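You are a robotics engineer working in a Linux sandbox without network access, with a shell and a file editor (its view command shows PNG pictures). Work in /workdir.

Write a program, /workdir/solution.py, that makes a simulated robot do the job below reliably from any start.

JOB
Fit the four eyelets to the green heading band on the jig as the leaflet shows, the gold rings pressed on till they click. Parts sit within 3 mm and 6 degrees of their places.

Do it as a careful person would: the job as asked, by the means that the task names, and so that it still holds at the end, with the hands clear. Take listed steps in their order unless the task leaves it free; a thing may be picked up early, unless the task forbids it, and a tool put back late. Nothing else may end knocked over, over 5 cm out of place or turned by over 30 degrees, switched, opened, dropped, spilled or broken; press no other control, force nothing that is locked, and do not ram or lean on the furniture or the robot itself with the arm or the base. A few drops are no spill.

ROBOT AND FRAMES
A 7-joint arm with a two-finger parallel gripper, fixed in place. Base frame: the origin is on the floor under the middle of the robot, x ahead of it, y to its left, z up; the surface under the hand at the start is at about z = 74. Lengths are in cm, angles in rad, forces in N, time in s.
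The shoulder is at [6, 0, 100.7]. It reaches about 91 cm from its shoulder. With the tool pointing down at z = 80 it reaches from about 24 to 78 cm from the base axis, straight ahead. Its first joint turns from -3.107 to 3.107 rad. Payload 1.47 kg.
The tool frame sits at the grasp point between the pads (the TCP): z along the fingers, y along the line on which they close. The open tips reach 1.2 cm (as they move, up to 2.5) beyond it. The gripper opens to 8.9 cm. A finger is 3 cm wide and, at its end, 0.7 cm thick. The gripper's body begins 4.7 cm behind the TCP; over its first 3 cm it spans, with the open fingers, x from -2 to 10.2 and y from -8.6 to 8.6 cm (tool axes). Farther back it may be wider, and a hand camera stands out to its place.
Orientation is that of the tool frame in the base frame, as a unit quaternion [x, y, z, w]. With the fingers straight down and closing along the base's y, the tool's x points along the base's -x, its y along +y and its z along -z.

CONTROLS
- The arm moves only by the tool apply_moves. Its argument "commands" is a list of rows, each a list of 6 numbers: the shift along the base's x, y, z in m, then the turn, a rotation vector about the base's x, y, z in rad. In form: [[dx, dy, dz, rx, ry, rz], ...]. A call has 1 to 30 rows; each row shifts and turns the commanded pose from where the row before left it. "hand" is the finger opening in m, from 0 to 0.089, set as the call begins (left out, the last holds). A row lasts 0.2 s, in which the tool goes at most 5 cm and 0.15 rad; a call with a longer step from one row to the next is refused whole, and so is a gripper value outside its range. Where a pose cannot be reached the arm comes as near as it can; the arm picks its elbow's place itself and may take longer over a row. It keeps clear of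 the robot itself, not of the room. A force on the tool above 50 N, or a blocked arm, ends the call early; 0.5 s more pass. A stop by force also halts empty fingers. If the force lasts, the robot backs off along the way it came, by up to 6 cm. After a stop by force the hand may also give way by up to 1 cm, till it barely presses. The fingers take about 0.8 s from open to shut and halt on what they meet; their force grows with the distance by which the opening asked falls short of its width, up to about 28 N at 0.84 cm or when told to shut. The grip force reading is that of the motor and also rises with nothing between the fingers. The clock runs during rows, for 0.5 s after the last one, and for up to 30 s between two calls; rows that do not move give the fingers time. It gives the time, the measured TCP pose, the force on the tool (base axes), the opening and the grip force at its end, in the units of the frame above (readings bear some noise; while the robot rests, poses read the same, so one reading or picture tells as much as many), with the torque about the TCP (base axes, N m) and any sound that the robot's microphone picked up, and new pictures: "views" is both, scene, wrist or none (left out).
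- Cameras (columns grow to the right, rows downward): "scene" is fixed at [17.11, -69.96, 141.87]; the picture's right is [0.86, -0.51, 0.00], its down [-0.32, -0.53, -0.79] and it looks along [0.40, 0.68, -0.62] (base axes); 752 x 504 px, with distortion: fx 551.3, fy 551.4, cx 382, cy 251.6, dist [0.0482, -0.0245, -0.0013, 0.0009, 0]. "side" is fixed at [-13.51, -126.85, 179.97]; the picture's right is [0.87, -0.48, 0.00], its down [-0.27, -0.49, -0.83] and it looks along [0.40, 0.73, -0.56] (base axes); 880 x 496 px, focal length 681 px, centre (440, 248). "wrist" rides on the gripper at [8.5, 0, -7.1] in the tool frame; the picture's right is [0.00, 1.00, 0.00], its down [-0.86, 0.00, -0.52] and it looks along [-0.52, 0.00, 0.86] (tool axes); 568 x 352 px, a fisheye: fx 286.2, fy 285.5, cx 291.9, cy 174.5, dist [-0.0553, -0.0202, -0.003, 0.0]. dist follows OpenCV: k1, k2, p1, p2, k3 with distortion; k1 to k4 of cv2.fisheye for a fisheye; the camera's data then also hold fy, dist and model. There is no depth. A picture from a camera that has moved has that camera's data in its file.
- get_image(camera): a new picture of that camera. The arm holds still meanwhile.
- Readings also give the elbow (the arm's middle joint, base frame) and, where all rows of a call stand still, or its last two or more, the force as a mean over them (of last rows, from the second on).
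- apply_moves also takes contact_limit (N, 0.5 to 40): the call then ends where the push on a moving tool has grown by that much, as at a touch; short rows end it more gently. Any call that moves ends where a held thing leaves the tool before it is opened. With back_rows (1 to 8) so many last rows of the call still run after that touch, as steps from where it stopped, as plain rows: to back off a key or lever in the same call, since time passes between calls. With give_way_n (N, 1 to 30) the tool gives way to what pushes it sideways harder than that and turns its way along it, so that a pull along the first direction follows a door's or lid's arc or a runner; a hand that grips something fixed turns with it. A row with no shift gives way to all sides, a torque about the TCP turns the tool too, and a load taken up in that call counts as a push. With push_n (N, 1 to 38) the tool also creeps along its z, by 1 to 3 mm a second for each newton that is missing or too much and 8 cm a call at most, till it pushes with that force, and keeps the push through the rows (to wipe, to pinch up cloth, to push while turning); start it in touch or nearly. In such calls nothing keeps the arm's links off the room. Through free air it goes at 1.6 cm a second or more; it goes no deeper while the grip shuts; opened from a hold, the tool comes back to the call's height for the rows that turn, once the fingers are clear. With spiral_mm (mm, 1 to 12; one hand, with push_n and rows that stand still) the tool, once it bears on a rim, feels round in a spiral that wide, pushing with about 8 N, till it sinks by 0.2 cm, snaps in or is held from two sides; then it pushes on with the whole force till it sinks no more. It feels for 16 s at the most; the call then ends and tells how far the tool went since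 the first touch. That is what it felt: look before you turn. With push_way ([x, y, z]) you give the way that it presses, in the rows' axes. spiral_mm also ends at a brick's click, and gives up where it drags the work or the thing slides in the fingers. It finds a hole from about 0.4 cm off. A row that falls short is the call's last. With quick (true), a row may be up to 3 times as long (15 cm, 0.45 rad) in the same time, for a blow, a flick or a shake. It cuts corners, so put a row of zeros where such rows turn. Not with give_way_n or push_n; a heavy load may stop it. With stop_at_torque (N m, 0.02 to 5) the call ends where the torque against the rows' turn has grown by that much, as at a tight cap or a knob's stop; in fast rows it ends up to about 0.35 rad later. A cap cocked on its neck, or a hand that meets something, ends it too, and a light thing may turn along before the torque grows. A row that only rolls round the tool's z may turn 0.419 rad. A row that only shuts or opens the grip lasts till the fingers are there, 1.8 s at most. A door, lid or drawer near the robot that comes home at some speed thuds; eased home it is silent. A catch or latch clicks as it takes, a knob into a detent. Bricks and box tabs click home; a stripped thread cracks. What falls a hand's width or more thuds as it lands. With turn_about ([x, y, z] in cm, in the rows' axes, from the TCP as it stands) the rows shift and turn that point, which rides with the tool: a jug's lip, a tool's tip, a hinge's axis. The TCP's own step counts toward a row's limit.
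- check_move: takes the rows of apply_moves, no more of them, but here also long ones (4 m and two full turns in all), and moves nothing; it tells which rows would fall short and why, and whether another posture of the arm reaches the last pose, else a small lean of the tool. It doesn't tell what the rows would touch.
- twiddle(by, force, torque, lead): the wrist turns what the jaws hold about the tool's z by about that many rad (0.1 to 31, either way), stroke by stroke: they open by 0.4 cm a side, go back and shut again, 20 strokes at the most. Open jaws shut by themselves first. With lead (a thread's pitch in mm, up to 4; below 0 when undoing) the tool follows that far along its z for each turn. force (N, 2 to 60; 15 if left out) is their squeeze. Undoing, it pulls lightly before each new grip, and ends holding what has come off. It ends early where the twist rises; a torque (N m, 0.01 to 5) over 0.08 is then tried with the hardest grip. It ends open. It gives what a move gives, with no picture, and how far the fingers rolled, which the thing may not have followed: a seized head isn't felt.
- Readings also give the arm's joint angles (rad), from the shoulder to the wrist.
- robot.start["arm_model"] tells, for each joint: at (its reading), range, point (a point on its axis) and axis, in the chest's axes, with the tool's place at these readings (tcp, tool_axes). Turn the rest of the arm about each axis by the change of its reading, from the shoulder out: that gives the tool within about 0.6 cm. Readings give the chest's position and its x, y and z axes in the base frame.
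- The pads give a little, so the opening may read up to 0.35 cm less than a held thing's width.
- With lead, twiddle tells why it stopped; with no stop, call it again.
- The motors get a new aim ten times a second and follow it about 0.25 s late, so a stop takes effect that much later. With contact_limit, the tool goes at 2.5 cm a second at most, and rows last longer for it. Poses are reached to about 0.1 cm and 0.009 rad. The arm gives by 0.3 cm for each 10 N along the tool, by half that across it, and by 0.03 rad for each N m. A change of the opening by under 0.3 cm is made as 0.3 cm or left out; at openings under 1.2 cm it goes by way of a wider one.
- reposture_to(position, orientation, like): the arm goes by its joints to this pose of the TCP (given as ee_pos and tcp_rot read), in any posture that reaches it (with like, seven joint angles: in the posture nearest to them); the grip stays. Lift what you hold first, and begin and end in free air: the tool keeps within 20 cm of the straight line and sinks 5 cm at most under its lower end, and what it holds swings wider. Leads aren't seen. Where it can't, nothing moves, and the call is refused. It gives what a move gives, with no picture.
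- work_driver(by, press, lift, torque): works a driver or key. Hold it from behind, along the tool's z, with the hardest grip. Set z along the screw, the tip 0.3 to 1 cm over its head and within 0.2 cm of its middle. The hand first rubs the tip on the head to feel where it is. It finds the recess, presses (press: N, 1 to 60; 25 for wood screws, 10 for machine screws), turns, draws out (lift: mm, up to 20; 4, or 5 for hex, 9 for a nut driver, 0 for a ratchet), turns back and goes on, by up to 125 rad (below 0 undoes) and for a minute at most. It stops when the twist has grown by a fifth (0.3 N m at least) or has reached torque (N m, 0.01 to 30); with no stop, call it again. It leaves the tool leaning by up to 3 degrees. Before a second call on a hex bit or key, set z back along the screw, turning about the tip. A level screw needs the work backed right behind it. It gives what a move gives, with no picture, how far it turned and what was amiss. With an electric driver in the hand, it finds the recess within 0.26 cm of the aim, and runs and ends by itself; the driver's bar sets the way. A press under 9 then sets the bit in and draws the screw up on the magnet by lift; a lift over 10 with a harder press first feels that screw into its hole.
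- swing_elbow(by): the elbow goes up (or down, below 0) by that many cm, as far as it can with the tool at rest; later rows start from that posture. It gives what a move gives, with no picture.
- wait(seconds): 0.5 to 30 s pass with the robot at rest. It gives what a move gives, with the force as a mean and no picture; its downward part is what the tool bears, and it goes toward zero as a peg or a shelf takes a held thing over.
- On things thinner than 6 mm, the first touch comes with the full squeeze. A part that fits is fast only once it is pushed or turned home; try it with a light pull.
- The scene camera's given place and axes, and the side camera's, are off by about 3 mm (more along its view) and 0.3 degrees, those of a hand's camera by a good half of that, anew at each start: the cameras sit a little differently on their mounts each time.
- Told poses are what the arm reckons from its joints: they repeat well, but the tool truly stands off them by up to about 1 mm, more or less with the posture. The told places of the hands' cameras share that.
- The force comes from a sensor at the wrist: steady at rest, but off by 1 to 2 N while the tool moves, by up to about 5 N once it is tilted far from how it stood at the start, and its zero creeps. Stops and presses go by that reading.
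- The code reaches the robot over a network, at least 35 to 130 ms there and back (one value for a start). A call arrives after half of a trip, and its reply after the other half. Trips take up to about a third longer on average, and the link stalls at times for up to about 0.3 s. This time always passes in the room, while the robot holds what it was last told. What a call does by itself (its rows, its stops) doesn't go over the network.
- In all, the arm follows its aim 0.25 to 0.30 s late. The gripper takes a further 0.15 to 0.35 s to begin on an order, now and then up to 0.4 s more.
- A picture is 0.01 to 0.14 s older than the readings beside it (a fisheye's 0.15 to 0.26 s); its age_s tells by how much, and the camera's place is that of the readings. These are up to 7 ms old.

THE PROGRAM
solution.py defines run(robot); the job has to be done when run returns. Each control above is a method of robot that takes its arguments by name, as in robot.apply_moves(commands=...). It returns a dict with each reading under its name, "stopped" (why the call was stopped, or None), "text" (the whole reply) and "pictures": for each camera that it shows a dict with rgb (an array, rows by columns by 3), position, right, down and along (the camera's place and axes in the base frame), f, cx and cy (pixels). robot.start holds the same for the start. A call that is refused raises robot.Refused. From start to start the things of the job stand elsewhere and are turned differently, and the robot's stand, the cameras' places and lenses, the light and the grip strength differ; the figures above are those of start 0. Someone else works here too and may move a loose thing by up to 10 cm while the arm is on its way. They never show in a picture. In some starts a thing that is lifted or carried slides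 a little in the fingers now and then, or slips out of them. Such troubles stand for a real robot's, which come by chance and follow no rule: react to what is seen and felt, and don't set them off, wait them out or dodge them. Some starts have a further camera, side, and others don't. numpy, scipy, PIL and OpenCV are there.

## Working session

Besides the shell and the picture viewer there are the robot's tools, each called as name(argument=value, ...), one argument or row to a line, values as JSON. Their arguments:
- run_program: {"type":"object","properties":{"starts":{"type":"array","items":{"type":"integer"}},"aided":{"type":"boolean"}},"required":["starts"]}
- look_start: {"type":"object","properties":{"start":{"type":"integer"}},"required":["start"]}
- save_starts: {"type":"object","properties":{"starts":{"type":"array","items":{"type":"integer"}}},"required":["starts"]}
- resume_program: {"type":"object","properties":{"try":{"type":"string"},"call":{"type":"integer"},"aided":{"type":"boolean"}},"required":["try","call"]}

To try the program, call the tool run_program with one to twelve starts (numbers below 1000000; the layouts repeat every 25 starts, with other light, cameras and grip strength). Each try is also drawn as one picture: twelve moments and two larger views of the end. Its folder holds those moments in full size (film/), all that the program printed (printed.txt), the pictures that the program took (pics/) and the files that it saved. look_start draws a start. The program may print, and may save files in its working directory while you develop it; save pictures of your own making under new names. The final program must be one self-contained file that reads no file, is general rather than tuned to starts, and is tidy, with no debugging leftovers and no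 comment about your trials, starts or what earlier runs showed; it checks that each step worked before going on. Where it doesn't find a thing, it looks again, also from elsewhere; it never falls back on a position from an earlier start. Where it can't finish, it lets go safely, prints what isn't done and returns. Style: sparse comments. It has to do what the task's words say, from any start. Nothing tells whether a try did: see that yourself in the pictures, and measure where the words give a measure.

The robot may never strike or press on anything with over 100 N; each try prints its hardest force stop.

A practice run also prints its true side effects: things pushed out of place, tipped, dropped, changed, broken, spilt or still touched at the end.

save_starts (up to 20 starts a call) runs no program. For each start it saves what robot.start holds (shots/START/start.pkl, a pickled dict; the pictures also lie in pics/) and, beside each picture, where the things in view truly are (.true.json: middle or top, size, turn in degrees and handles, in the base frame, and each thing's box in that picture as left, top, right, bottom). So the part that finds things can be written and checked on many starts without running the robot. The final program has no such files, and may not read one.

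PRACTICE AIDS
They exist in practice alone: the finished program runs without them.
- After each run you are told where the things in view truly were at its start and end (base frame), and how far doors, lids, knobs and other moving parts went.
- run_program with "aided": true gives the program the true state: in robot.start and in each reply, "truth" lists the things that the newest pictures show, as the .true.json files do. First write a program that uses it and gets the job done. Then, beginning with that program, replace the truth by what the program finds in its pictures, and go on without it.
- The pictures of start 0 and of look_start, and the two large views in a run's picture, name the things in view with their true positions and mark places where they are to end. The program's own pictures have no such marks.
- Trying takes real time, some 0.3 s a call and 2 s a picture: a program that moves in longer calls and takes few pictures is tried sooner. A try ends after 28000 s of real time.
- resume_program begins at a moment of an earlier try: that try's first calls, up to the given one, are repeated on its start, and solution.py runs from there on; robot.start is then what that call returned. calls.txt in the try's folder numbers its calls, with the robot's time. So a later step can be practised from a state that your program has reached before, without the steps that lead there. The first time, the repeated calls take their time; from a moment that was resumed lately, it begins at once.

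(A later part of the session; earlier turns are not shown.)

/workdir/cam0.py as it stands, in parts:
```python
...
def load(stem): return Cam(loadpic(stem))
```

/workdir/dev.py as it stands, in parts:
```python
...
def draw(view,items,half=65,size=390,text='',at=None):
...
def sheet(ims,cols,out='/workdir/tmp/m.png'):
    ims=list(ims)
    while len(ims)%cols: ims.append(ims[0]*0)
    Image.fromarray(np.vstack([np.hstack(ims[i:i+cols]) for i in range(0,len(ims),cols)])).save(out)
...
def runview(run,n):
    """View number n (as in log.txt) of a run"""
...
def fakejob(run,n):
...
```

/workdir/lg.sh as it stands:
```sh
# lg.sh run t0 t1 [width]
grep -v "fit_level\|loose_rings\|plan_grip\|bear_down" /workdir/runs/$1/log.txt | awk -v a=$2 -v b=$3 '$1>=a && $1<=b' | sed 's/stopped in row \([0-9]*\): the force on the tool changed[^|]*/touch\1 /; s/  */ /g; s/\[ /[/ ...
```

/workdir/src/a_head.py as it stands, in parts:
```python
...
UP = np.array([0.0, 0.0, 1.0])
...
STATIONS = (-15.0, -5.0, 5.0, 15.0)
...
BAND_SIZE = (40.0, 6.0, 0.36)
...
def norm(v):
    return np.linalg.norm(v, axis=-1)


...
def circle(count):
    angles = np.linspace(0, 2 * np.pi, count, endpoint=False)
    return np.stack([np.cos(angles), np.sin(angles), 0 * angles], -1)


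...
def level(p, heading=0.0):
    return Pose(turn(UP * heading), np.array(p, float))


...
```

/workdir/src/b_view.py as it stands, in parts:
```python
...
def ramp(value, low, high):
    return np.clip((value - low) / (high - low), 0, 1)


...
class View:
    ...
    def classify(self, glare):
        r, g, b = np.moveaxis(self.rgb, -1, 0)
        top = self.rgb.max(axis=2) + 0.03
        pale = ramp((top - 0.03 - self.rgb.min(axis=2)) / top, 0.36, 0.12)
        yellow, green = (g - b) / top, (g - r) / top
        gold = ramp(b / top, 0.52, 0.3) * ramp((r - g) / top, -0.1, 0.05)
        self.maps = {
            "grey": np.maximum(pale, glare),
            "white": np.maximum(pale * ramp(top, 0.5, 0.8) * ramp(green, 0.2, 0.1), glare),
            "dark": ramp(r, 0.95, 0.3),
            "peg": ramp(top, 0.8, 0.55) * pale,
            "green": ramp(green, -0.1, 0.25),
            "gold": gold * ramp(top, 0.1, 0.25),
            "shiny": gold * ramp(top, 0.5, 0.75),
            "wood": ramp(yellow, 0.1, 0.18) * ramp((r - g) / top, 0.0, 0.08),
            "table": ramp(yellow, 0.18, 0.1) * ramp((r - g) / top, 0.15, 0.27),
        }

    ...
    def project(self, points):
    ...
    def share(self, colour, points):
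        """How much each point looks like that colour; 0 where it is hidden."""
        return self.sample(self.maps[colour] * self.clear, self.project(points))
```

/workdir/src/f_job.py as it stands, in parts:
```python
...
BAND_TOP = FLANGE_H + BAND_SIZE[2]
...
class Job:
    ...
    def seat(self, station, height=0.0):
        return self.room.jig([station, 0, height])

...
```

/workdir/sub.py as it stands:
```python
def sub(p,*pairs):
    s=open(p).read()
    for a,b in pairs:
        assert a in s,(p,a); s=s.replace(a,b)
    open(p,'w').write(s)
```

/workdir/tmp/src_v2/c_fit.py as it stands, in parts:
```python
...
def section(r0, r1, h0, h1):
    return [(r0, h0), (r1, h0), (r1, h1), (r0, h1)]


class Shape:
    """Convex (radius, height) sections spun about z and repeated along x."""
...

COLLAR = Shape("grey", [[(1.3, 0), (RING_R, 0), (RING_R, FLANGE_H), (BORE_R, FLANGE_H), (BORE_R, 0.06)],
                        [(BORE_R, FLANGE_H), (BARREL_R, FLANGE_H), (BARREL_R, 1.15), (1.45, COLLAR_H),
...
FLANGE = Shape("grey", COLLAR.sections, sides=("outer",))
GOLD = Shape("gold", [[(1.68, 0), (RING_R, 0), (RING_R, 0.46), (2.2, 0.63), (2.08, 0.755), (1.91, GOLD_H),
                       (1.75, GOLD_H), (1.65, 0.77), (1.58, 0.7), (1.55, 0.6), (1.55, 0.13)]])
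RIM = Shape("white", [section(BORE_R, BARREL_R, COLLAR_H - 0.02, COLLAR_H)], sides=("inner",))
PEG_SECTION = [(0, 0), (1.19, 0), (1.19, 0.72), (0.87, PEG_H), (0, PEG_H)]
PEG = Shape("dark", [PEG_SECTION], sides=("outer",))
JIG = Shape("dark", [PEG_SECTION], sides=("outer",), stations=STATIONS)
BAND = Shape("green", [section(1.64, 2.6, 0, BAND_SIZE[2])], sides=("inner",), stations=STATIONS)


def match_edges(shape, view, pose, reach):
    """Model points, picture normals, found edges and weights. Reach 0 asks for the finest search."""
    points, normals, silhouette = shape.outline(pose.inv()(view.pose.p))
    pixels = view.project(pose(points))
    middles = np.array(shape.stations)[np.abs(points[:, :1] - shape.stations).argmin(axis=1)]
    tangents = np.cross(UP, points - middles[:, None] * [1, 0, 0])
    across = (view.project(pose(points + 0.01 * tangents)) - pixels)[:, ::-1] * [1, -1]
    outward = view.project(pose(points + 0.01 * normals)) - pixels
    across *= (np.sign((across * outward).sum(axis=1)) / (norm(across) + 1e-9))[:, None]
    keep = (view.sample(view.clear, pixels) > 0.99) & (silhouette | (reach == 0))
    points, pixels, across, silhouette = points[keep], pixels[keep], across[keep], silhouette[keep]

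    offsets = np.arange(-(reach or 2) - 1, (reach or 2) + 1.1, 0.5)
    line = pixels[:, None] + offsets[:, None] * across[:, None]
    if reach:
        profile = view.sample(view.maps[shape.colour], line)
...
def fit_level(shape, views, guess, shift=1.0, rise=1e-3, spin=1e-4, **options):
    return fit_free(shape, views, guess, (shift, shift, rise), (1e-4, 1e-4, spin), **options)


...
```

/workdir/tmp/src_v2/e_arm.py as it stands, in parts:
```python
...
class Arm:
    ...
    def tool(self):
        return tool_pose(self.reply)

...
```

View /workdir/tmp/leaf.png

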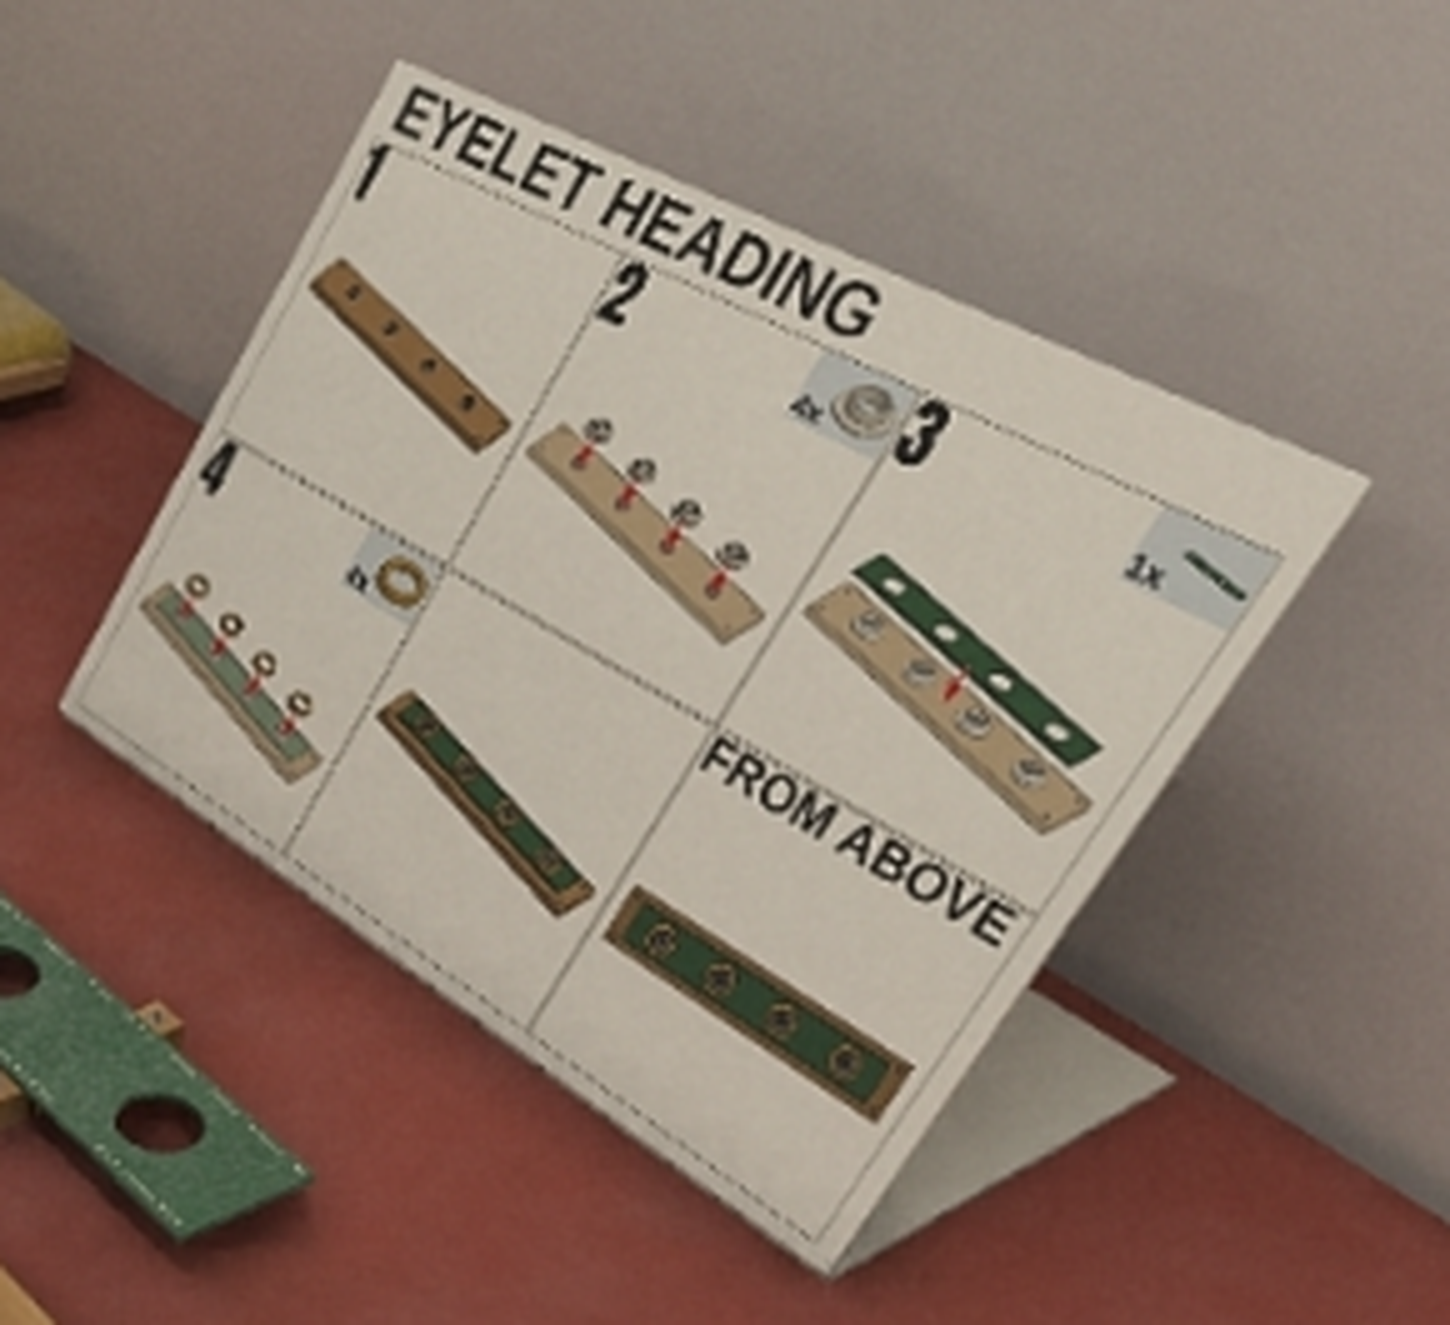

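```bash
cd /workdir && for r in 018_start14 018_start25; do echo == $r; grep -h "survey\|inspect\|RAISED\|put_onto\|STOP" runs/$r/log.txt | sed 's/  */ /g' | cut -c1-190 | head -30; done; grep -h "fit_level" runs/018_start14/log.txt | awk '$1>240 && $1<300' | sed 's/  */ /g' | grep -v GOLD | head -40
```

```text
== 018_start14
 48.3 survey -> None jig P[55.15 5.05 75.49] ax[0. 0. 1.] h1.57 leaf P[77.8 -1.6 74. ] ax[0. 0. 1.] h0.03 mount [0.06 0.08 0.31] table [ 19.4 -67.2] [105. 76.]
 54.8 inspect -> {'collar': [], 'cloth': [], 'band': [], 'gold': []} 
 70.9 STOP/HEARD stopped in row 3: the held thing left the tool; the commanded pose is now the measured one | [41.87, 39.94, 81.1] F[0.0, -0.1, 0.0] w0.0 g22.6 
 70.9 put_onto RAISED Mishap('stopped in row 3: the held thing left the tool; the commanded pose is now the measured one')
 70.9 advance RAISED Mishap('stopped in row 3: the held thing left the tool; the commanded pose is now the measured one')
 77.2 inspect -> {'collar': [], 'cloth': [], 'band': [], 'gold': []} 
 109.5 put_onto P[55.15 -9.95 75.49] ax[0. 0. 1.] h-0.20 1.05 0.25 PEG -> None h=0.04 J[-0.318, 0.382, 0.124, 2.124, -0.086, 0.632, 0.065]
 114.3 inspect -> {'collar': [-15.0], 'cloth': [], 'band': [], 'gold': []} 
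 141.7 put_onto P[55.15 0.05 75.49] ax[0. 0. 1.] h0.00 1.05 0.25 PEG -> None h=-0.00 J[-0.216, 0.353, 0.216, 2.178, -0.119, 0.607, 0.077]
 147.0 inspect -> {'collar': [-15.0, -5.0], 'cloth': [], 'band': [], 'gold': []} 
 177.8 put_onto P[55.15 10.05 75.49] ax[0. 0. 1.] h0.20 1.05 0.25 PEG -> None h=-0.12 J[-0.037, 0.293, 0.199, 2.403, -0.293, 0.141, 0.227]
 183.3 inspect -> {'collar': [-15.0, 5.0], 'cloth': [], 'band': [], 'gold': []} 
 289.7 put_onto RAISED Mishap('a collar ring would not go on')
 289.7 advance RAISED Mishap('a collar ring would not go on')
 297.7 inspect -> {'collar': [-15.0, 5.0], 'cloth': [], 'band': [], 'gold': []} 
 325.2 put_onto P[55.15 20.05 75.49] ax[0. 0. 1.] h0.39 1.05 0.25 PEG -> None h=-0.05 J[0.195, 0.38, 0.185, 2.196, -0.18, 0.382, 0.129]
 330.3 inspect -> {'collar': [-15.0, -5.0, 5.0], 'cloth': [], 'band': [], 'gold': []} 
 350.8 approach_ring RAISED Mishap('a place could not be looked at')
 359.1 advance RAISED Mishap('a place could not be looked at')
 365.8 inspect -> {'collar': [-15.0, 5.0, 15.0], 'cloth': [], 'band': [], 'gold': []} 
 390.6 put_onto P[55.15 0.05 75.49] ax[0. 0. 1.] h0.00 1.05 0.25 PEG -> None h=-0.12 J[0.065, 0.298, -0.061, 2.288, 0.044, 0.435, -0.035]
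 395.9 inspect -> {'collar': [5.0, 15.0], 'cloth': [], 'band': [], 'gold': []} 
 423.1 approach_ring RAISED Mishap('a place could not be looked at')
 431.4 advance RAISED Mishap('a place could not be looked at')
 438.0 inspect -> {'collar': [-15.0, 5.0, 15.0], 'cloth': [], 'band': [], 'gold': []} 
 465.1 put_onto P[55.15 0.05 75.49] ax[0. 0. 1.] h0.00 1.05 0.25 PEG -> None h=0.12 J[0.045, 0.286, -0.042, 2.302, 0.021, 0.421, -0.012]
 470.1 inspect -> {'collar': [-15.0, -5.0, 5.0, 15.0], 'cloth': [], 'band': [], 'gold': []} 
 499.1 put_onto P[55.15 5.05 75.88] ax[0. 0. 1.] h1.57 0.97 0.35 -> None h=-0.27 J[-0.182, 0.4, 0.283, 2.142, -0.168, 0.625, -1.36]
 505.8 inspect -> {'collar': [], 'cloth': [-15.0, -5.0, 5.0, 15.0], 'band': [-15.0, 5.0, 15.0], 'gold': []} 
 523.7 grip RAISED Mishap('the grip on a heading band failed')
== 018_start25
 56.4 survey -> None jig P[55.19 -0.02 75.49] ax[0. 0. 1.] h1.57 leaf P[ 83.4 -10.8 74. ] ax[0. 0. 1.] h0.03 mount [0.03 0.15 0.11] table [ 20.2 -72.4] [105.4 70. ]
 63.1 inspect -> {'collar': [], 'cloth': [], 'band': [], 'gold': []} 
 93.0 put_onto P[ 55.16 -15.02 75.49] ax[0. 0. 1.] h-0.30 1.05 0.25 PEG -> None h=0.03 J[-0.201, 0.349, -0.094, 2.206, 0.073, 0.466, -0.054]
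 98.0 inspect -> {'collar': [-15.0], 'cloth': [], 'band': [], 'gold': []} 
 127.0 put_onto P[55.18 -5.02 75.49] ax[0. 0. 1.] h-0.10 1.05 0.25 PEG -> None h=0.18 J[-0.077, 0.353, -0.024, 2.157, 0.012, 0.623, -0.014]
 132.1 inspect -> {'collar': [-15.0], 'cloth': [], 'band': [], 'gold': []} 
 233.6 put_onto RAISED Mishap('a collar ring would not go on')
 233.6 advance RAISED Mishap('a collar ring would not go on')
 241.8 inspect -> {'collar': [-15.0], 'cloth': [], 'band': [], 'gold': []} 
 273.5 put_onto P[55.22 14.98 75.49] ax[0. 0. 1.] h0.30 1.05 0.25 PEG -> None h=-0.01 J[0.188, 0.356, 0.105, 2.182, -0.075, 0.499, 0.052]
 278.6 inspect -> {'collar': [-15.0, 15.0], 'cloth': [], 'band': [], 'gold': []} 
 305.0 put_onto P[55.2 4.98 75.49] ax[0. 0. 1.] h0.10 1.05 0.25 PEG -> None h=-0.09 J[-0.094, 0.36, 0.195, 2.173, -0.119, 0.6, 0.087]
 310.1 inspect -> {'collar': [-15.0, 5.0, 15.0], 'cloth': [], 'band': [], 'gold': []} 
 342.8 put_onto P[55.18 -5.02 75.49] ax[0. 0. 1.] h-0.10 1.05 0.25 PEG -> None h=-0.07 J[-0.009, 0.291, -0.154, 2.559, -0.286, -0.222, 0.26]
 349.2 inspect -> {'collar': [-15.0, 5.0, 15.0], 'cloth': [], 'band': [], 'gold': []} 
 378.3 advance RAISED Mishap('no loose collar ring was found')
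 385.0 inspect -> {'collar': [-15.0, 5.0], 'cloth': [], 'band': [], 'gold': []} 
 419.8 advance RAISED Mishap('no loose collar ring was found')
 426.5 inspect -> {'collar': [-15.0, 5.0, 15.0], 'cloth': [], 'band': [], 'gold': []} 
 455.5 advance RAISED Mishap('no loose collar ring was found')
 462.2 inspect -> {'collar': [-15.0, 5.0, 15.0], 'cloth': [], 'band': [], 'gold': []} 
 491.3 advance RAISED Mishap('no loose collar ring was found')
 498.0 inspect -> {'collar': [-15.0, -5.0, 5.0, 15.0], 'cloth': [], 'band': [], 'gold': []} 
 531.8 put_onto P[55.19 -0.02 75.88] ax[0. 0. 1.] h1.57 0.97 0.35 -> None h=0.18 J[-0.234, 0.386, 0.229, 2.159, -0.131, 0.611, -1.489]
 539.0 inspect -> {'collar': [], 'cloth': [-15.0, -5.0, 5.0, 15.0], 'band': [-15.0, 5.0, 15.0], 'gold': []} 
 557.2 grip RAISED Mishap('the grip on a heading band failed')
 557.2 put_band_back RAISED Mishap('the grip on a heading band failed')
 557.2 advance RAISED Mishap('the grip on a heading band failed')
 565.1 inspect -> {'collar': [], 'cloth': [-15.0, -5.0, 5.0, 15.0], 'band': [-15.0, 5.0, 15.0], 'gold': []} 
 585.0 grip RAISED Mishap('the grip on a heading band failed')
 264.5 fit_level PEG [V55wr] [-0.25 -0.04 0. ] 0.69
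 295.4 fit_level RIM [V56wr] [ 0.01 0.03 -0. ] 0.65
 295.4 fit_level FLANGE [V56wr] [-0.03 0.01 -0. ] 0.93
 295.4 fit_level RIM [V56wr] [-0.05 0.07 -0. ] 0.33
 297.7 fit_level RIM [V57wr] [-0.08 -0.02 -0. ] 0.71
 297.7 fit_level FLANGE [V57wr] [-0.15 -0.08 -0. ] 0.91
 297.7 fit_level RIM [V57wr] [ 0.39 -0.12 0. ] 0.39
```

```bash
cd /workdir && for r in 018_start14 018_start25; do grep -h "fit_level" runs/$r/log.txt | awk '$1>90 && $1<400' | grep "RIM\|FLANGE" | sed 's/  */ /g; s/fit_level//; s/\[ /[/g' | awk '{printf "%s %s %s,%s q%s; ", substr($2,1,1),$3,$4,$5,$NF}' | tr -d '[]' | sed 's/wr//g' | cut -c1-1700; echo; done; cat > tmp/t4.py <<'EOF'
import sys; sys.path.insert(0,'/workdir')
from dev import *
ims=[]
for run in ('018_start14','018_start25'):
    ns=sorted({int(m[1]) for l in open(f'runs/{run}/log.txt') if (m:=re.search(r'fit_level FLANGE \[V(\d+)wr',l)) and 130<float(l.split()[0])<335})
    job=fakejob(run,ns[0]); k=0
    for n in ns:
        v=runview(run,n)
        if norm((v.tool.p-job.seat(-10))[:2])<8 and k<4:
            k+=1
            f=fit_level(RIM,[v],level(job.seat(-5)),reaches=(6,3,0,0))
            ims.append(draw(v,[(RIM,f.pose)],half=50,size=330,text=f'{run} {n} q{f.quality:.2f} a{f.accuracy:.2f}'))
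sheet(ims,4)
EOF
python3 tmp/t4.py
```

```text
R V29 -0.01,0.05 q0.63; F V29 -0.04,0.04 q0.92; R V29 0.38,-0.14 q0.26; R V30 -0.16,-0.11 q0.09; R V30 0.4,-0.14 q0.31; R V36 -0.15,-0.06 q0.08; R V36 0.4,-0.05 q0.38; R V37 0.04,0.03 q0.62; F V37 -0.,0.02 q0.91; R V37 -0.03,0. q0.56; F V37 -0.08,0.04 q0.96; R V44 -0.07,0.01 q0.64; F V44 -0.13,-0.05 q0.92; R V44 0.4,-0.09 q0.28; R V45 0.03,-0. q0.55; F V45 0.,-0.01 q0.91; R V45 -0.04,-0.02 q0.45; R V56 0.01,0.03 q0.65; F V56 -0.03,0.01 q0.93; R V56 -0.05,0.07 q0.33; R V57 -0.08,-0.02 q0.71; F V57 -0.15,-0.08 q0.91; R V57 0.39,-0.12 q0.39; R V63 -0.06,0.01 q0.56; F V63 -0.11,-0.03 q0.92; R V63 0.01,0.02 q0.49; R V64 0.03,-0.01 q0.63; F V64 0.,-0.01 q0.93; R V64 0.02,0.03 q0.57; F V64 -0.03,0.05 q0.96; R V86 0.01,0.02 q0.65; F V86 -0.02,0.02 q0.92; R V86 -0.02,0.06 q0.54; R V87 -0.06,-0.02 q0.61; F V87 -0.11,-0.06 q0.92; R V87 0.02,0.01 q0.65; F V87 -0.01,0.02 q0.96; R V93 -0.07,-0.04 q0.70; F V93 -0.14,-0.11 q0.91; R V93 0.01,-0.02 q0.68; F V93 -0.02,-0.01 q0.97; R V94 0.01,0.03 q0.48; R V94 -0.05,0.03 q0.41; 

R V23 -0.05,-0.02 q0.64; F V23 -0.09,-0.03 q0.86; R V23 0.41,-0.26 q0.39; R V24 0.09,0.02 q0.11; R V24 0.42,-0.13 q0.50; R V30 -0.06,-0.01 q0.57; F V30 -0.1,-0.02 q0.86; R V30 -0.,0.03 q0.45; R V31 0.22,0.03 q0.16; R V31 0.41,-0.14 q0.45; R V42 -0.03,0. q0.61; F V42 -0.07,-0.01 q0.88; R V42 0.01,-0.03 q0.44; R V43 0.01,-0.07 q0.10; R V43 0.42,-0.11 q0.43; R V51 0.4,0.26 q0.40; R V51 -0.07,0.03 q0.73; F V51 -0.11,0.05 q0.92; R V52 -0.04,-0.04 q0.76; F V52 -0.06,-0.04 q0.89; R V52 0.44,-0.29 q0.48; R V58 -0.06,-0.05 q0.68; F V58 -0.13,-0.1 q0.90; R V58 -0.06,0.02 q0.67; F V58 -0.09,0.03 q0.90; R V59 -0.05,0. q0.69; F V59 -0.09,-0. q0.86; R V59 0.43,-0.25 q0.45; R V66 -0.06,-0.04 q0.61; F V66 -0.11,-0.06 q0.89; R V66 -0.05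,0.04 q0.62; F V66 -0.1,0.05 q0.90; R V67 -0.04,0.01 q0.70; F V67 -0.07,0.01 q0.88; R V67 0.02,0.1 q0.54; R V89 -0.05,-0.01 q0.63; F V89 -0.08,-0.01 q0.86; R V89 0.01,0.08 q0.52; R V90 -0.08,-0.05 q0.56; F V90 -0.14,-0.08 q0.88; R V90 -0.08,0.02 q0.49; 
```

View /workdir/tmp/m.png

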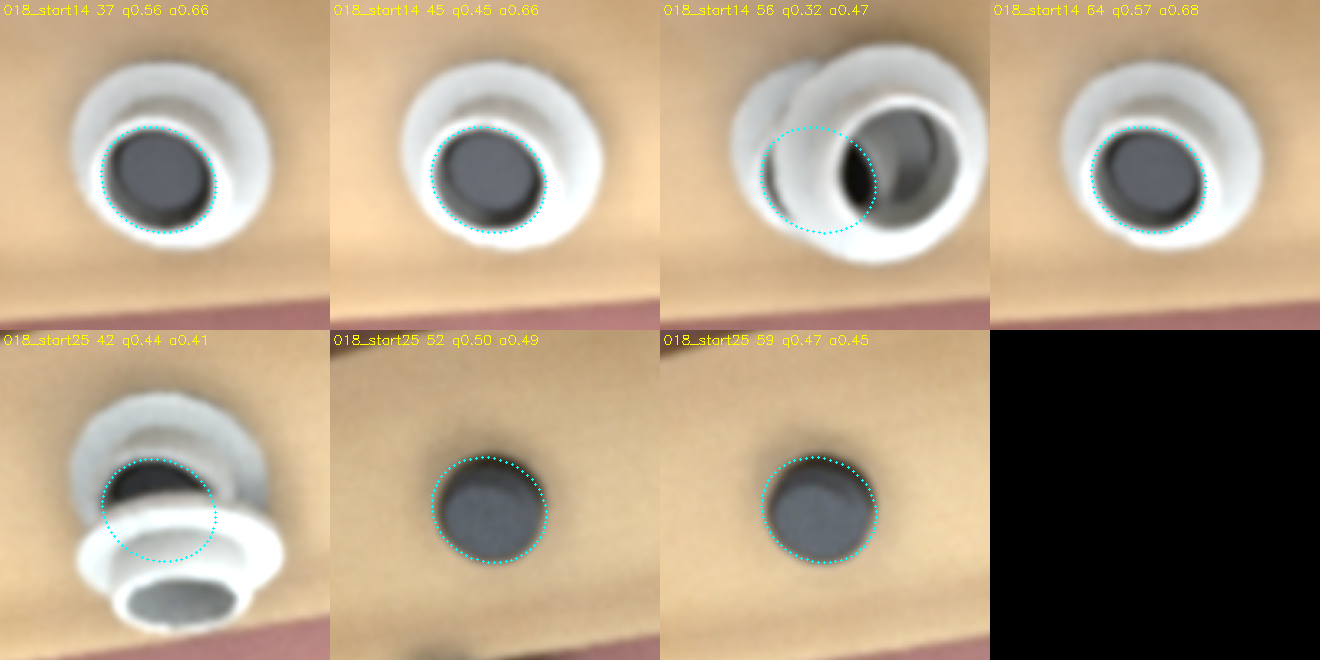

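```bash
cd /workdir && sh lg.sh 018_start14 480 590 210 | grep -v "advance\|let_go"; grep STOP runs/018_start14/log.txt | cut -c1-220;  sh lg.sh 018_start25 545 560 210
```

```text
 484.7 feel P[68.19 5.07 77.22] ax[-0.01 -0. -1.] h1.57 3.00 0.20 -> None | [68.23, 5.02, 77.18] F[0.2, 0.1, 0.2] w7.29 g0.1 
 486.1 set_opening 5.55 -> None | [68.23, 5.01, 77.2] F[0.1, 0.2, 0.5] w6.0 g16.0 
 486.1 check_hold {'resting': True} -> [V132wr, 0.07] P[0.07 -0.06 1.59] ax[-0. -0. -1.] h-0.00 w6.0 last F(P[68.15 5.07 75.61] ax[0.01 0.01 1.] h1.57 BAND v[0. -0.06 0. -0. 0.] q0.92 a0.50)
 487.7 grip -> None J[-0.101, 0.749, 0.237, 1.513, -0.211, 0.913, -1.363]
 491.1 check_hold -> [V133wr, 0.50] P[0.01 -0.05 2.08] ax[0. -0. -1.] h0.00 w6.0 last F(P[55.09 5.5 79.01] ax[0. -0.31 0.95] h1.57 BAND v[0.47 -0.01 0.17 0.31 0.] q0.11 a0.10)
 492.7 check_hold -> [V134wr, 0.01] P[0.02 -0.05 2.08] ax[0.01 -0. -1.] h0.00 w6.0 last F(P[55.18 5.05 79.14] ax[-0. 0. 1.] h1.58 BAND v[0.01 0. -0. -0. 0.] q0.71 a0.70)
 497.7 feel P[55.2 5.01 77.66] ax[-0. 0.01 -1.] h1.57 -> None | [55.3, 5.03, 77.86] F[-0.5, 0.2, 3.2] w6.0 g17.0 
 499.1 set_opening 7.30 -> None | [55.21, 5.1, 77.69] F[0.2, 0.0, 0.3] w7.32 g0.1 
 499.1 put_onto P[55.15 5.05 75.88] ax[0. 0. 1.] h1.57 0.97 0.35 -> None h=-0.27 J[-0.182, 0.4, 0.283, 2.142, -0.168, 0.625, -1.36]
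 499.1 lay_band -> None 
 505.8 inspect -> {'collar': [], 'cloth': [-15.0, -5.0, 5.0, 15.0], 'band': [-15.0, 5.0, 15.0], 'gold': []} 
 520.6 feel P[55.82 5.17 78.57] ax[-0.26 -0.01 -0.97] h1.58 3.00 0.20 -> None | [55.79, 5.15, 78.58] F[0.1, 0.1, 0.2] w7.32 g0.1 
 522.2 set_opening 5.55 -> None | [55.83, 5.14, 78.59] F[1.6, -0.2, 0.4] w5.55 g1.1 
 523.7 set_opening 7.30 -> None | [55.79, 5.15, 78.57] F[0.1, -0.1, 0.3] w7.23 g0.0 
 523.7 grip RAISED Mishap('the grip on a heading band failed')
 523.7 put_band_back RAISED Mishap('the grip on a heading band failed')
 531.4 inspect -> {'collar': [], 'cloth': [-15.0, -5.0, 5.0, 15.0], 'band': [-15.0, 5.0, 15.0], 'gold': []} 
 548.0 feel P[55.31 5.02 78.08] ax[-0.13 0.02 -0.99] h-1.58 3.00 0.20 -> None | [55.33, 5.03, 78.07] F[0.2, 0.1, 0.5] w7.23 g0.0 
 549.4 set_opening 5.55 -> None | [55.45, 5.02, 78.13] F[2.8, 0.0, 0.4] w5.61 g1.4 
 549.4 check_hold RAISED Mishap('a heading band slipped out of the fingers')
 549.4 grip RAISED Mishap('a heading band slipped out of the fingers')
 549.4 put_band_back RAISED Mishap('a heading band slipped out of the fingers')
 557.9 inspect -> {'collar': [], 'cloth': [-15.0, -5.0, 5.0, 15.0], 'band': [5.0, 15.0], 'gold': []} 
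 572.6 feel P[54.2 5.08 78.62] ax[0.29 -0.01 -0.96] h1.54 3.00 0.20 -> None | [54.25, 5.06, 78.61] F[0.3, 0.1, 0.4] w7.23 g0.1 
 574.5 set_opening 5.55 -> None | [54.25, 5.07, 78.62] F[-0.1, 0.2, 1.4] w6.0 g15.6 
 574.5 check_hold {'resting': True} -> [V153wr, 0.09] P[0.04 -0.05 2.1] ax[0.01 -0. -1.] h-0.01 w6.0 last F(P[54.81 5.08 76.6] ax[-0.29 0.03 0.96] h1.55 BAND v[0.03 -0.05 0. -0.01 -0.01] q0.80 a0.31)
 576.2 grip -> None J[0.012, 0.211, 0.075, 2.44, -0.255, 0.202, -1.218]
 579.5 check_hold -> [V154wr, 0.09] P[0.09 -0.05 2.1] ax[-0.01 -0. -1.] h-0.00 w6.0 last F(P[68.18 5.16 78.75] ax[-0. -0.02 1.] h1.56 BAND v[0.05 0. 0. 0.02 0.01] q0.78 a0.66)
 584.0 feel P[68.22 4.96 75.57] ax[0. -0. -1.] h1.57 {'step': 0.25} -> touch13 | [68.26, 4.96, 77.76] F[0.4, -0.2, 0.8] w6.0 g16.6 
 585.3 set_opening 7.30 -> None | [68.23, 4.96, 77.72] F[0.2, 0.2, 0.4] w7.32 g0.0 
 587.1 put_band_back -> None 
  70.9    STOP/HEARD stopped in row 3: the held thing left the tool; the commanded pose is now the measured one | [41.87, 39.94, 81.1] F[0.0, -0.1, 0.0] w0.0 g22.6 
 725.6    STOP/HEARD stopped in row 6: the force on the tool passed its limit at 50 N (the readings are from after the stop); the commanded pose is now the measured one | [54.87, -8.59, 80.01] F[0.0, 0.2, 1.0] w2.97 g28.
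 553.9 feel P[55.46 -0.09 78.41] ax[-0.15 0.02 -0.99] h1.56 3.00 0.20 -> None | [55.49, -0.13, 78.4] F[1.0, -0.4, 0.7] w7.31 g0.0 
 555.5 set_opening 5.55 -> None | [55.53, -0.13, 78.42] F[2.4, -0.6, 0.8] w5.52 g0.8 
 557.2 set_opening 7.30 -> None | [55.45, -0.1, 78.36] F[0.8, -0.5, 0.9] w7.25 g0.1 
 557.2 grip RAISED Mishap('the grip on a heading band failed')
 557.2 put_band_back RAISED Mishap('the grip on a heading band failed')
 557.2 advance RAISED Mishap('the grip on a heading band failed')
 559.0 let_go -> None 
```

```bash
cd /workdir && python3 - <<'EOF'
from sub import sub
sub('src/b_view.py',('''            "dark": ramp''','''            "light": ramp(self.rgb.min(axis=2), 0.1, 1.5),
            "dark": ramp'''))
sub('src/c_fit.py',('RIM = Shape("white"','RIM = Shape("light"'),
('''    middles = np.array(shape.stations)[np.abs(points[:, :1] - shape.stations).argmin(axis=1)]
    tangents = np.cross(UP, points - middles[:, None] * [1, 0, 0])
    across = (view.project(pose(points + 0.01 * tangents)) - pixels)[:, ::-1] * [1, -1]
''','''    across = (view.project(pose(points + 0.01 * np.cross(UP, normals))) - pixels)[:, ::-1] * [1, -1]
'''),
('''COLLAR = Shape(''','''class Slab:
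    """A flat box, which may have holes."""

    def __init__(self, colour, size, holes=None):
        self.colour, self.size, self.holes = colour, np.array(size), holes

    def outline(self, eye):
        found = [self.holes.outline(eye)] if self.holes else []
        for normal in circle(4):
            middle, side = normal * self.size / 2, np.cross(UP, normal) * self.size
            points = middle + np.linspace(-0.47, 0.47, int(3 * norm(side)))[:, None] * side
            points[:, 2] = 0 if (eye - middle) @ normal > 0 else self.size[2]
            found.append((points, np.tile(normal, (len(points), 1)), np.ones(len(points), bool)))
        return [np.concatenate(column) for column in zip(*found)]


COLLAR = Shape('''),
('''BAND = Shape("green", [section(1.64, 2.6, 0, BAND_SIZE[2])], sides=("inner",), stations=STATIONS)
''','''HOLES = Shape("green", [section(1.64, 2.6, 0, BAND_SIZE[2])], sides=("inner",), stations=STATIONS)
BAND, HEM = Slab("green", BAND_SIZE, HOLES), Slab("green", BAND_SIZE)
'''))
EOF
cat >> dev.py <<'EOF'
def inspections(pat):
    """(run, time, view number, station, job) of all inspection views"""
    for d in sorted(glob.glob('/workdir/runs/'+pat)):
        run=os.path.basename(d); M=pickle.load(open(d+'/meta.pkl','rb')); job=None
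        for l in open(d+'/log.txt'):
            if ' inspect ' in l and '->' in l:
                t=float(l.split()[0]); ns=[m['n'] for m in M if m['camera']=='wrist' and m['reply']['time_s']<t-0.2][-1]
                for n in (ns,ns+1):
                    job=job or fakejob(run,n); v=runview(run,n)
                    for s in sorted(STATIONS,key=lambda s:norm(job.seat(s)-v.tool.p))[:2]: yield run,t,n,v,s,job
EOF
cat > tmp/t4.py <<'EOF'
import sys; sys.path.insert(0,'/workdir')
from dev import *
R=[]
for run,t,n,v,s,job in inspections('01[78]*'):
    sh=lambda c,r,h:np.mean(v.share(c,job.seat(s,h)+r*circle(24))>0.5)
    F=lambda S,h,re_:fit_level(S,[v],level(job.seat(s,h)),reaches=re_)
    fr,ff,fg,fp=F(RIM,0,(6,3,0,0)),F(FLANGE,0,(6,3,0,0)),F(GOLD,BAND_TOP,(6,3,2,2)),F(PEG,0,(6,3,0,0))
    R.append(dict(run=run,t=t,n=n,s=s,rq=fr.quality,ro=norm(fr.values[:2]),fq=ff.quality,fo=norm(ff.values[:2]),gq=fg.quality,go=norm(fg.values[:2]),pq=fp.quality,po=norm(fp.values[:2]),
      wrim=sh('white',1.4,1.36),wmid=sh('white',0.7,1.2),wfl=sh('white',1.9,.39),wood=sh('wood',2.0,0),gr=sh('green',2.5,.75),gr2=sh('green',2.1,.75),gold=sh('shiny',1.95,1.5)))
pickle.dump(R,open('tmp/insp.pkl','wb'))
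EOF
time python3 tmp/t4.py; cat > tmp/t5.py <<'EOF'
import pickle,numpy as np
R=pickle.load(open('/workdir/tmp/insp.pkl','rb'))
def cls(r): return 'gold' if r['gold']>0.4 and r['gr']>.15 else 'band' if r['gr']>.15 else 'collar' if r['wfl']>0.4 else 'bare'
K=[k for k in R[0] if k not in('run','t','n','s')]
print(' '*12,*['%5s'%k for k in K])
for c in('bare','collar','band','gold'):
    A=np.array([[r[k] for k in K] for r in R if cls(r)==c]); print(c,len(A))
    for p in (0,2,50,98,100): print('%12d'%p,*['%5.2f'%x for x in np.percentile(A,p,axis=0)])
for r in R:
    if cls(r) in('collar','band') and (r['rq']<0.7 or r['wmid']>0.1): print(r['run'],r['t'],r['n'],r['s'],cls(r),*['%s %.2f'%(k,r[k]) for k in ('rq','ro','fq','fo','wrim','wmid')])
EOF
python3 tmp/t5.py
```

```text
                rq    ro    fq    fo    gq    go    pq    po  wrim  wmid   wfl  wood    gr   gr2  gold
bare 143
           0  0.66  0.39  0.00  0.01  0.00  0.01  0.93  0.00  0.00  0.00  0.00  1.00  0.00  0.00  0.00
           2  0.71  0.40  0.00  0.03  0.02  0.02  0.93  0.00  0.00  0.00  0.00  1.00  0.00  0.00  0.00
          50  0.83  0.51  0.00  0.12  0.07  0.12  1.00  0.03  0.00  0.00  0.00  1.00  0.00  0.00  0.00
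          98  0.89  0.58  0.04  0.23  0.09  0.32  1.00  0.06  0.00  1.00  0.00  1.00  0.00  0.00  0.00
         100  0.90  0.60  0.06  0.33  0.09  0.38  1.00  0.06  0.04  1.00  0.00  1.00  0.00  0.00  0.00
collar 185
           0  0.45  0.01  0.41  0.01  0.00  0.00  0.26  0.34  0.92  0.00  0.75  0.00  0.00  0.00  0.00
           2  0.48  0.01  0.44  0.01  0.00  0.00  0.39  0.36  0.99  0.00  0.86  0.00  0.00  0.00  0.00
          50  1.00  0.05  0.96  0.09  0.00  0.00  0.65  0.47  1.00  0.00  1.00  0.00  0.00  0.00  0.00
          98  1.00  0.10  1.00  0.18  0.00  0.00  0.89  0.59  1.00  1.00  1.00  0.00  0.00  0.00  0.00
         100  1.00  0.12  1.00  0.19  0.00  0.00  0.94  0.69  1.00  1.00  1.00  0.00  0.00  0.00  0.00
band 150
           0  0.58  0.01  0.16  0.01  0.00  0.00  0.56  0.30  0.50  0.00  0.17  0.00  0.62  0.00  0.00
           2  0.93  0.01  0.17  0.13  0.00  0.00  0.58  0.36  0.75  0.00  0.21  0.00  0.62  0.00  0.00
          50  1.00  0.05  0.26  0.29  0.00  0.00  0.66  0.46  1.00  0.00  0.25  0.00  1.00  1.00  0.00
          98  1.00  0.10  0.37  0.42  0.76  0.12  0.90  0.55  1.00  0.88  0.33  0.46  1.00  1.00  0.38
         100  1.00  0.12  0.41  0.45  0.84  0.48  0.97  0.58  1.00  1.00  0.33  0.54  1.00  1.00  0.38
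gold 90
           0  0.89  0.01  0.18  0.11  0.58  0.01  0.61  0.35  0.62  0.00  0.17  0.33  0.58  0.00  0.42
           2  0.96  0.03  0.19  0.14  0.65  0.02  0.62  0.36  0.62  0.00  0.17  0.33  0.62  0.00  0.42
          50  1.00  0.06  0.32  0.28  0.78  0.09  0.71  0.48  0.92  0.00  0.25  0.42  0.67  0.00  0.62
          98  1.00  0.10  0.40  0.43  0.84  0.16  0.94  0.57  1.00  0.49  0.29  0.59  0.75  0.13  0.93
         100  1.00  0.13  0.41  0.44  0.86  0.18  0.96  0.58  1.00  0.75  0.29  0.67  0.75  0.21  1.00
017_start2 156.1 38 5.0 collar rq 1.00 ro 0.02 fq 0.93 fo 0.08 wrim 1.00 wmid 0.21
017_start2 306.7 71 5.0 band rq 1.00 ro 0.07 fq 0.34 fo 0.38 wrim 1.00 wmid 0.62
017_start7 94.0 22 -15.0 collar rq 1.00 ro 0.01 fq 0.98 fo 0.07 wrim 1.00 wmid 0.58
017_start7 159.5 37 5.0 collar rq 1.00 ro 0.04 fq 0.98 fo 0.10 wrim 1.00 wmid 0.62
017_start7 193.7 45 5.0 collar rq 1.00 ro 0.03 fq 0.97 fo 0.10 wrim 1.00 wmid 0.75
017_start7 193.7 46 -15.0 collar rq 1.00 ro 0.02 fq 0.98 fo 0.07 wrim 1.00 wmid 0.12
017_start7 232.1 54 5.0 band rq 1.00 ro 0.03 fq 0.23 fo 0.19 wrim 1.00 wmid 0.92
017_start7 232.1 55 -15.0 band rq 1.00 ro 0.05 fq 0.26 fo 0.39 wrim 1.00 wmid 0.83
017_start7 265.4 61 5.0 band rq 1.00 ro 0.02 fq 0.23 fo 0.33 wrim 1.00 wmid 0.33
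017_start7 265.4 62 -15.0 band rq 1.00 ro 0.04 fq 0.24 fo 0.24 wrim 1.00 wmid 0.88
017_start7 313.2 69 5.0 band rq 1.00 ro 0.04 fq 0.30 fo 0.37 wrim 1.00 wmid 0.88
017_start7 313.2 70 -15.0 band rq 1.00 ro 0.03 fq 0.22 fo 0.27 wrim 1.00 wmid 1.00
017_start7 366.2 77 -15.0 band rq 1.00 ro 0.06 fq 0.18 fo 0.32 wrim 1.00 wmid 0.58
017_start7 411.4 86 5.0 band rq 1.00 ro 0.07 fq 0.30 fo 0.35 wrim 1.00 wmid 0.58
018_start10 176.8 42 5.0 collar rq 1.00 ro 0.06 fq 0.95 fo 0.15 wrim 1.00 wmid 0.29
018_start10 392.6 84 -15.0 band rq 1.00 ro 0.05 fq 0.24 fo 0.31 wrim 0.92 wmid 0.17
018_start10 392.6 85 5.0 band rq 1.00 ro 0.03 fq 0.26 fo 0.28 wrim 1.00 wmid 0.17
018_start10 437.7 92 -15.0 band rq 1.00 ro 0.03 fq 0.35 fo 0.34 wrim 1.00 wmid 0.38
018_start10 437.7 93 5.0 band rq 1.00 ro 0.02 fq 0.33 fo 0.35 wrim 1.00 wmid 0.29
018_start13 244.8 57 5.0 band rq 1.00 ro 0.06 fq 0.21 fo 0.23 wrim 1.00 wmid 0.17
018_start14 183.3 44 5.0 collar rq 0.99 ro 0.08 fq 0.92 fo 0.14 wrim 1.00 wmid 0.75
018_start14 183.3 45 -15.0 collar rq 0.99 ro 0.05 fq 0.91 fo 0.02 wrim 1.00 wmid 0.58
018_start14 297.7 56 -5.0 collar rq 0.48 ro 0.08 fq 0.44 fo 0.04 wrim 0.92 wmid 0.75
018_start14 297.7 57 5.0 collar rq 0.99 ro 0.09 fq 0.91 fo 0.18 wrim 1.00 wmid 0.58
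018_start14 330.3 63 5.0 collar rq 0.98 ro 0.07 fq 0.92 fo 0.12 wrim 1.00 wmid 1.00
018_start14 365.8 87 5.0 collar rq 0.99 ro 0.07 fq 0.92 fo 0.13 wrim 1.00 wmid 0.75
018_start14 395.9 93 5.0 collar rq 0.99 ro 0.09 fq 0.91 fo 0.18 wrim 1.00 wmid 0.62
018_start14 395.9 94 -15.0 collar rq 0.94 ro 0.03 fq 0.91 fo 0.03 wrim 1.00 wmid 0.88
018_start14 438.0 119 -15.0 collar rq 0.98 ro 0.05 fq 0.93 fo 0.02 wrim 1.00 wmid 0.58
018_start14 438.0 120 5.0 collar rq 1.00 ro 0.08 fq 0.91 fo 0.16 wrim 1.00 wmid 0.92
018_start14 505.8 135 5.0 band rq 0.97 ro 0.07 fq 0.21 fo 0.19 wrim 1.00 wmid 0.12
018_start14 505.8 136 -15.0 band rq 0.96 ro 0.07 fq 0.20 fo 0.29 wrim 1.00 wmid 0.46
018_start14 531.4 142 -15.0 band rq 0.98 ro 0.05 fq 0.30 fo 0.20 wrim 1.00 wmid 0.29
018_start14 557.9 147 5.0 band rq 0.74 ro 0.05 fq 0.40 fo 0.01 wrim 0.67 wmid 0.83
018_start14 557.9 148 -5.0 band rq 0.59 ro 0.04 fq 0.32 fo 0.09 wrim 0.58 wmid 0.00
018_start14 557.9 148 -15.0 band rq 0.58 ro 0.07 fq 0.35 fo 0.01 wrim 0.50 wmid 0.08
018_start14 592.6 156 -15.0 collar rq 0.98 ro 0.02 fq 0.91 fo 0.08 wrim 1.00 wmid 0.67
018_start14 629.1 179 -15.0 collar rq 0.99 ro 0.04 fq 0.92 fo 0.07 wrim 1.00 wmid 0.62
018_start14 629.1 180 5.0 collar rq 0.99 ro 0.07 fq 0.91 fo 0.14 wrim 1.00 wmid 0.54
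018_start14 668.7 204 -15.0 collar rq 0.96 ro 0.03 fq 0.92 fo 0.05 wrim 1.00 wmid 0.88
018_start14 757.1 213 -15.0 collar rq 0.46 ro 0.04 fq 0.43 fo 0.03 wrim 0.92 wmid 1.00
018_start14 757.1 214 5.0 collar rq 0.99 ro 0.05 fq 0.92 fo 0.14 wrim 1.00 wmid 0.67
018_start14 792.0 236 -15.0 collar rq 0.48 ro 0.03 fq 0.41 fo 0.01 wrim 0.96 wmid 1.00
018_start14 792.0 237 5.0 collar rq 0.99 ro 0.06 fq 0.91 fo 0.14 wrim 1.00 wmid 0.75
018_start14 827.1 259 -15.0 collar rq 0.47 ro 0.03 fq 0.44 fo 0.01 wrim 0.92 wmid 1.00
018_start14 827.1 260 5.0 collar rq 0.99 ro 0.05 fq 0.91 fo 0.13 wrim 1.00 wmid 1.00
018_start25 132.1 30 -15.0 collar rq 1.00 ro 0.07 fq 0.86 fo 0.12 wrim 1.00 wmid 0.58
018_start25 241.8 42 -5.0 collar rq 0.45 ro 0.04 fq 0.41 fo 0.07 wrim 1.00 wmid 0.62
018_start25 385.0 90 5.0 collar rq 0.99 ro 0.09 fq 0.88 fo 0.15 wrim 1.00 wmid 0.58
018_start25 498.0 161 5.0 collar rq 1.00 ro 0.09 fq 0.88 fo 0.16 wrim 1.00 wmid 0.12
018_start25 565.1 176 -15.0 band rq 0.99 ro 0.06 fq 0.32 fo 0.16 wrim 1.00 wmid 0.25
018_start25 732.2 205 5.0 band rq 0.98 ro 0.08 fq 0.37 fo 0.18 wrim 0.88 wmid 0.17
018_start25 732.2 206 -15.0 band rq 0.98 ro 0.03 fq 0.30 fo 0.23 wrim 1.00 wmid 0.12
018_start8 201.7 51 5.0 collar rq 1.00 ro 0.03 fq 0.99 fo 0.05 wrim 1.00 wmid 0.79
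real	0m36.438s
user	0m30.771s
sys	0m0.544s
```

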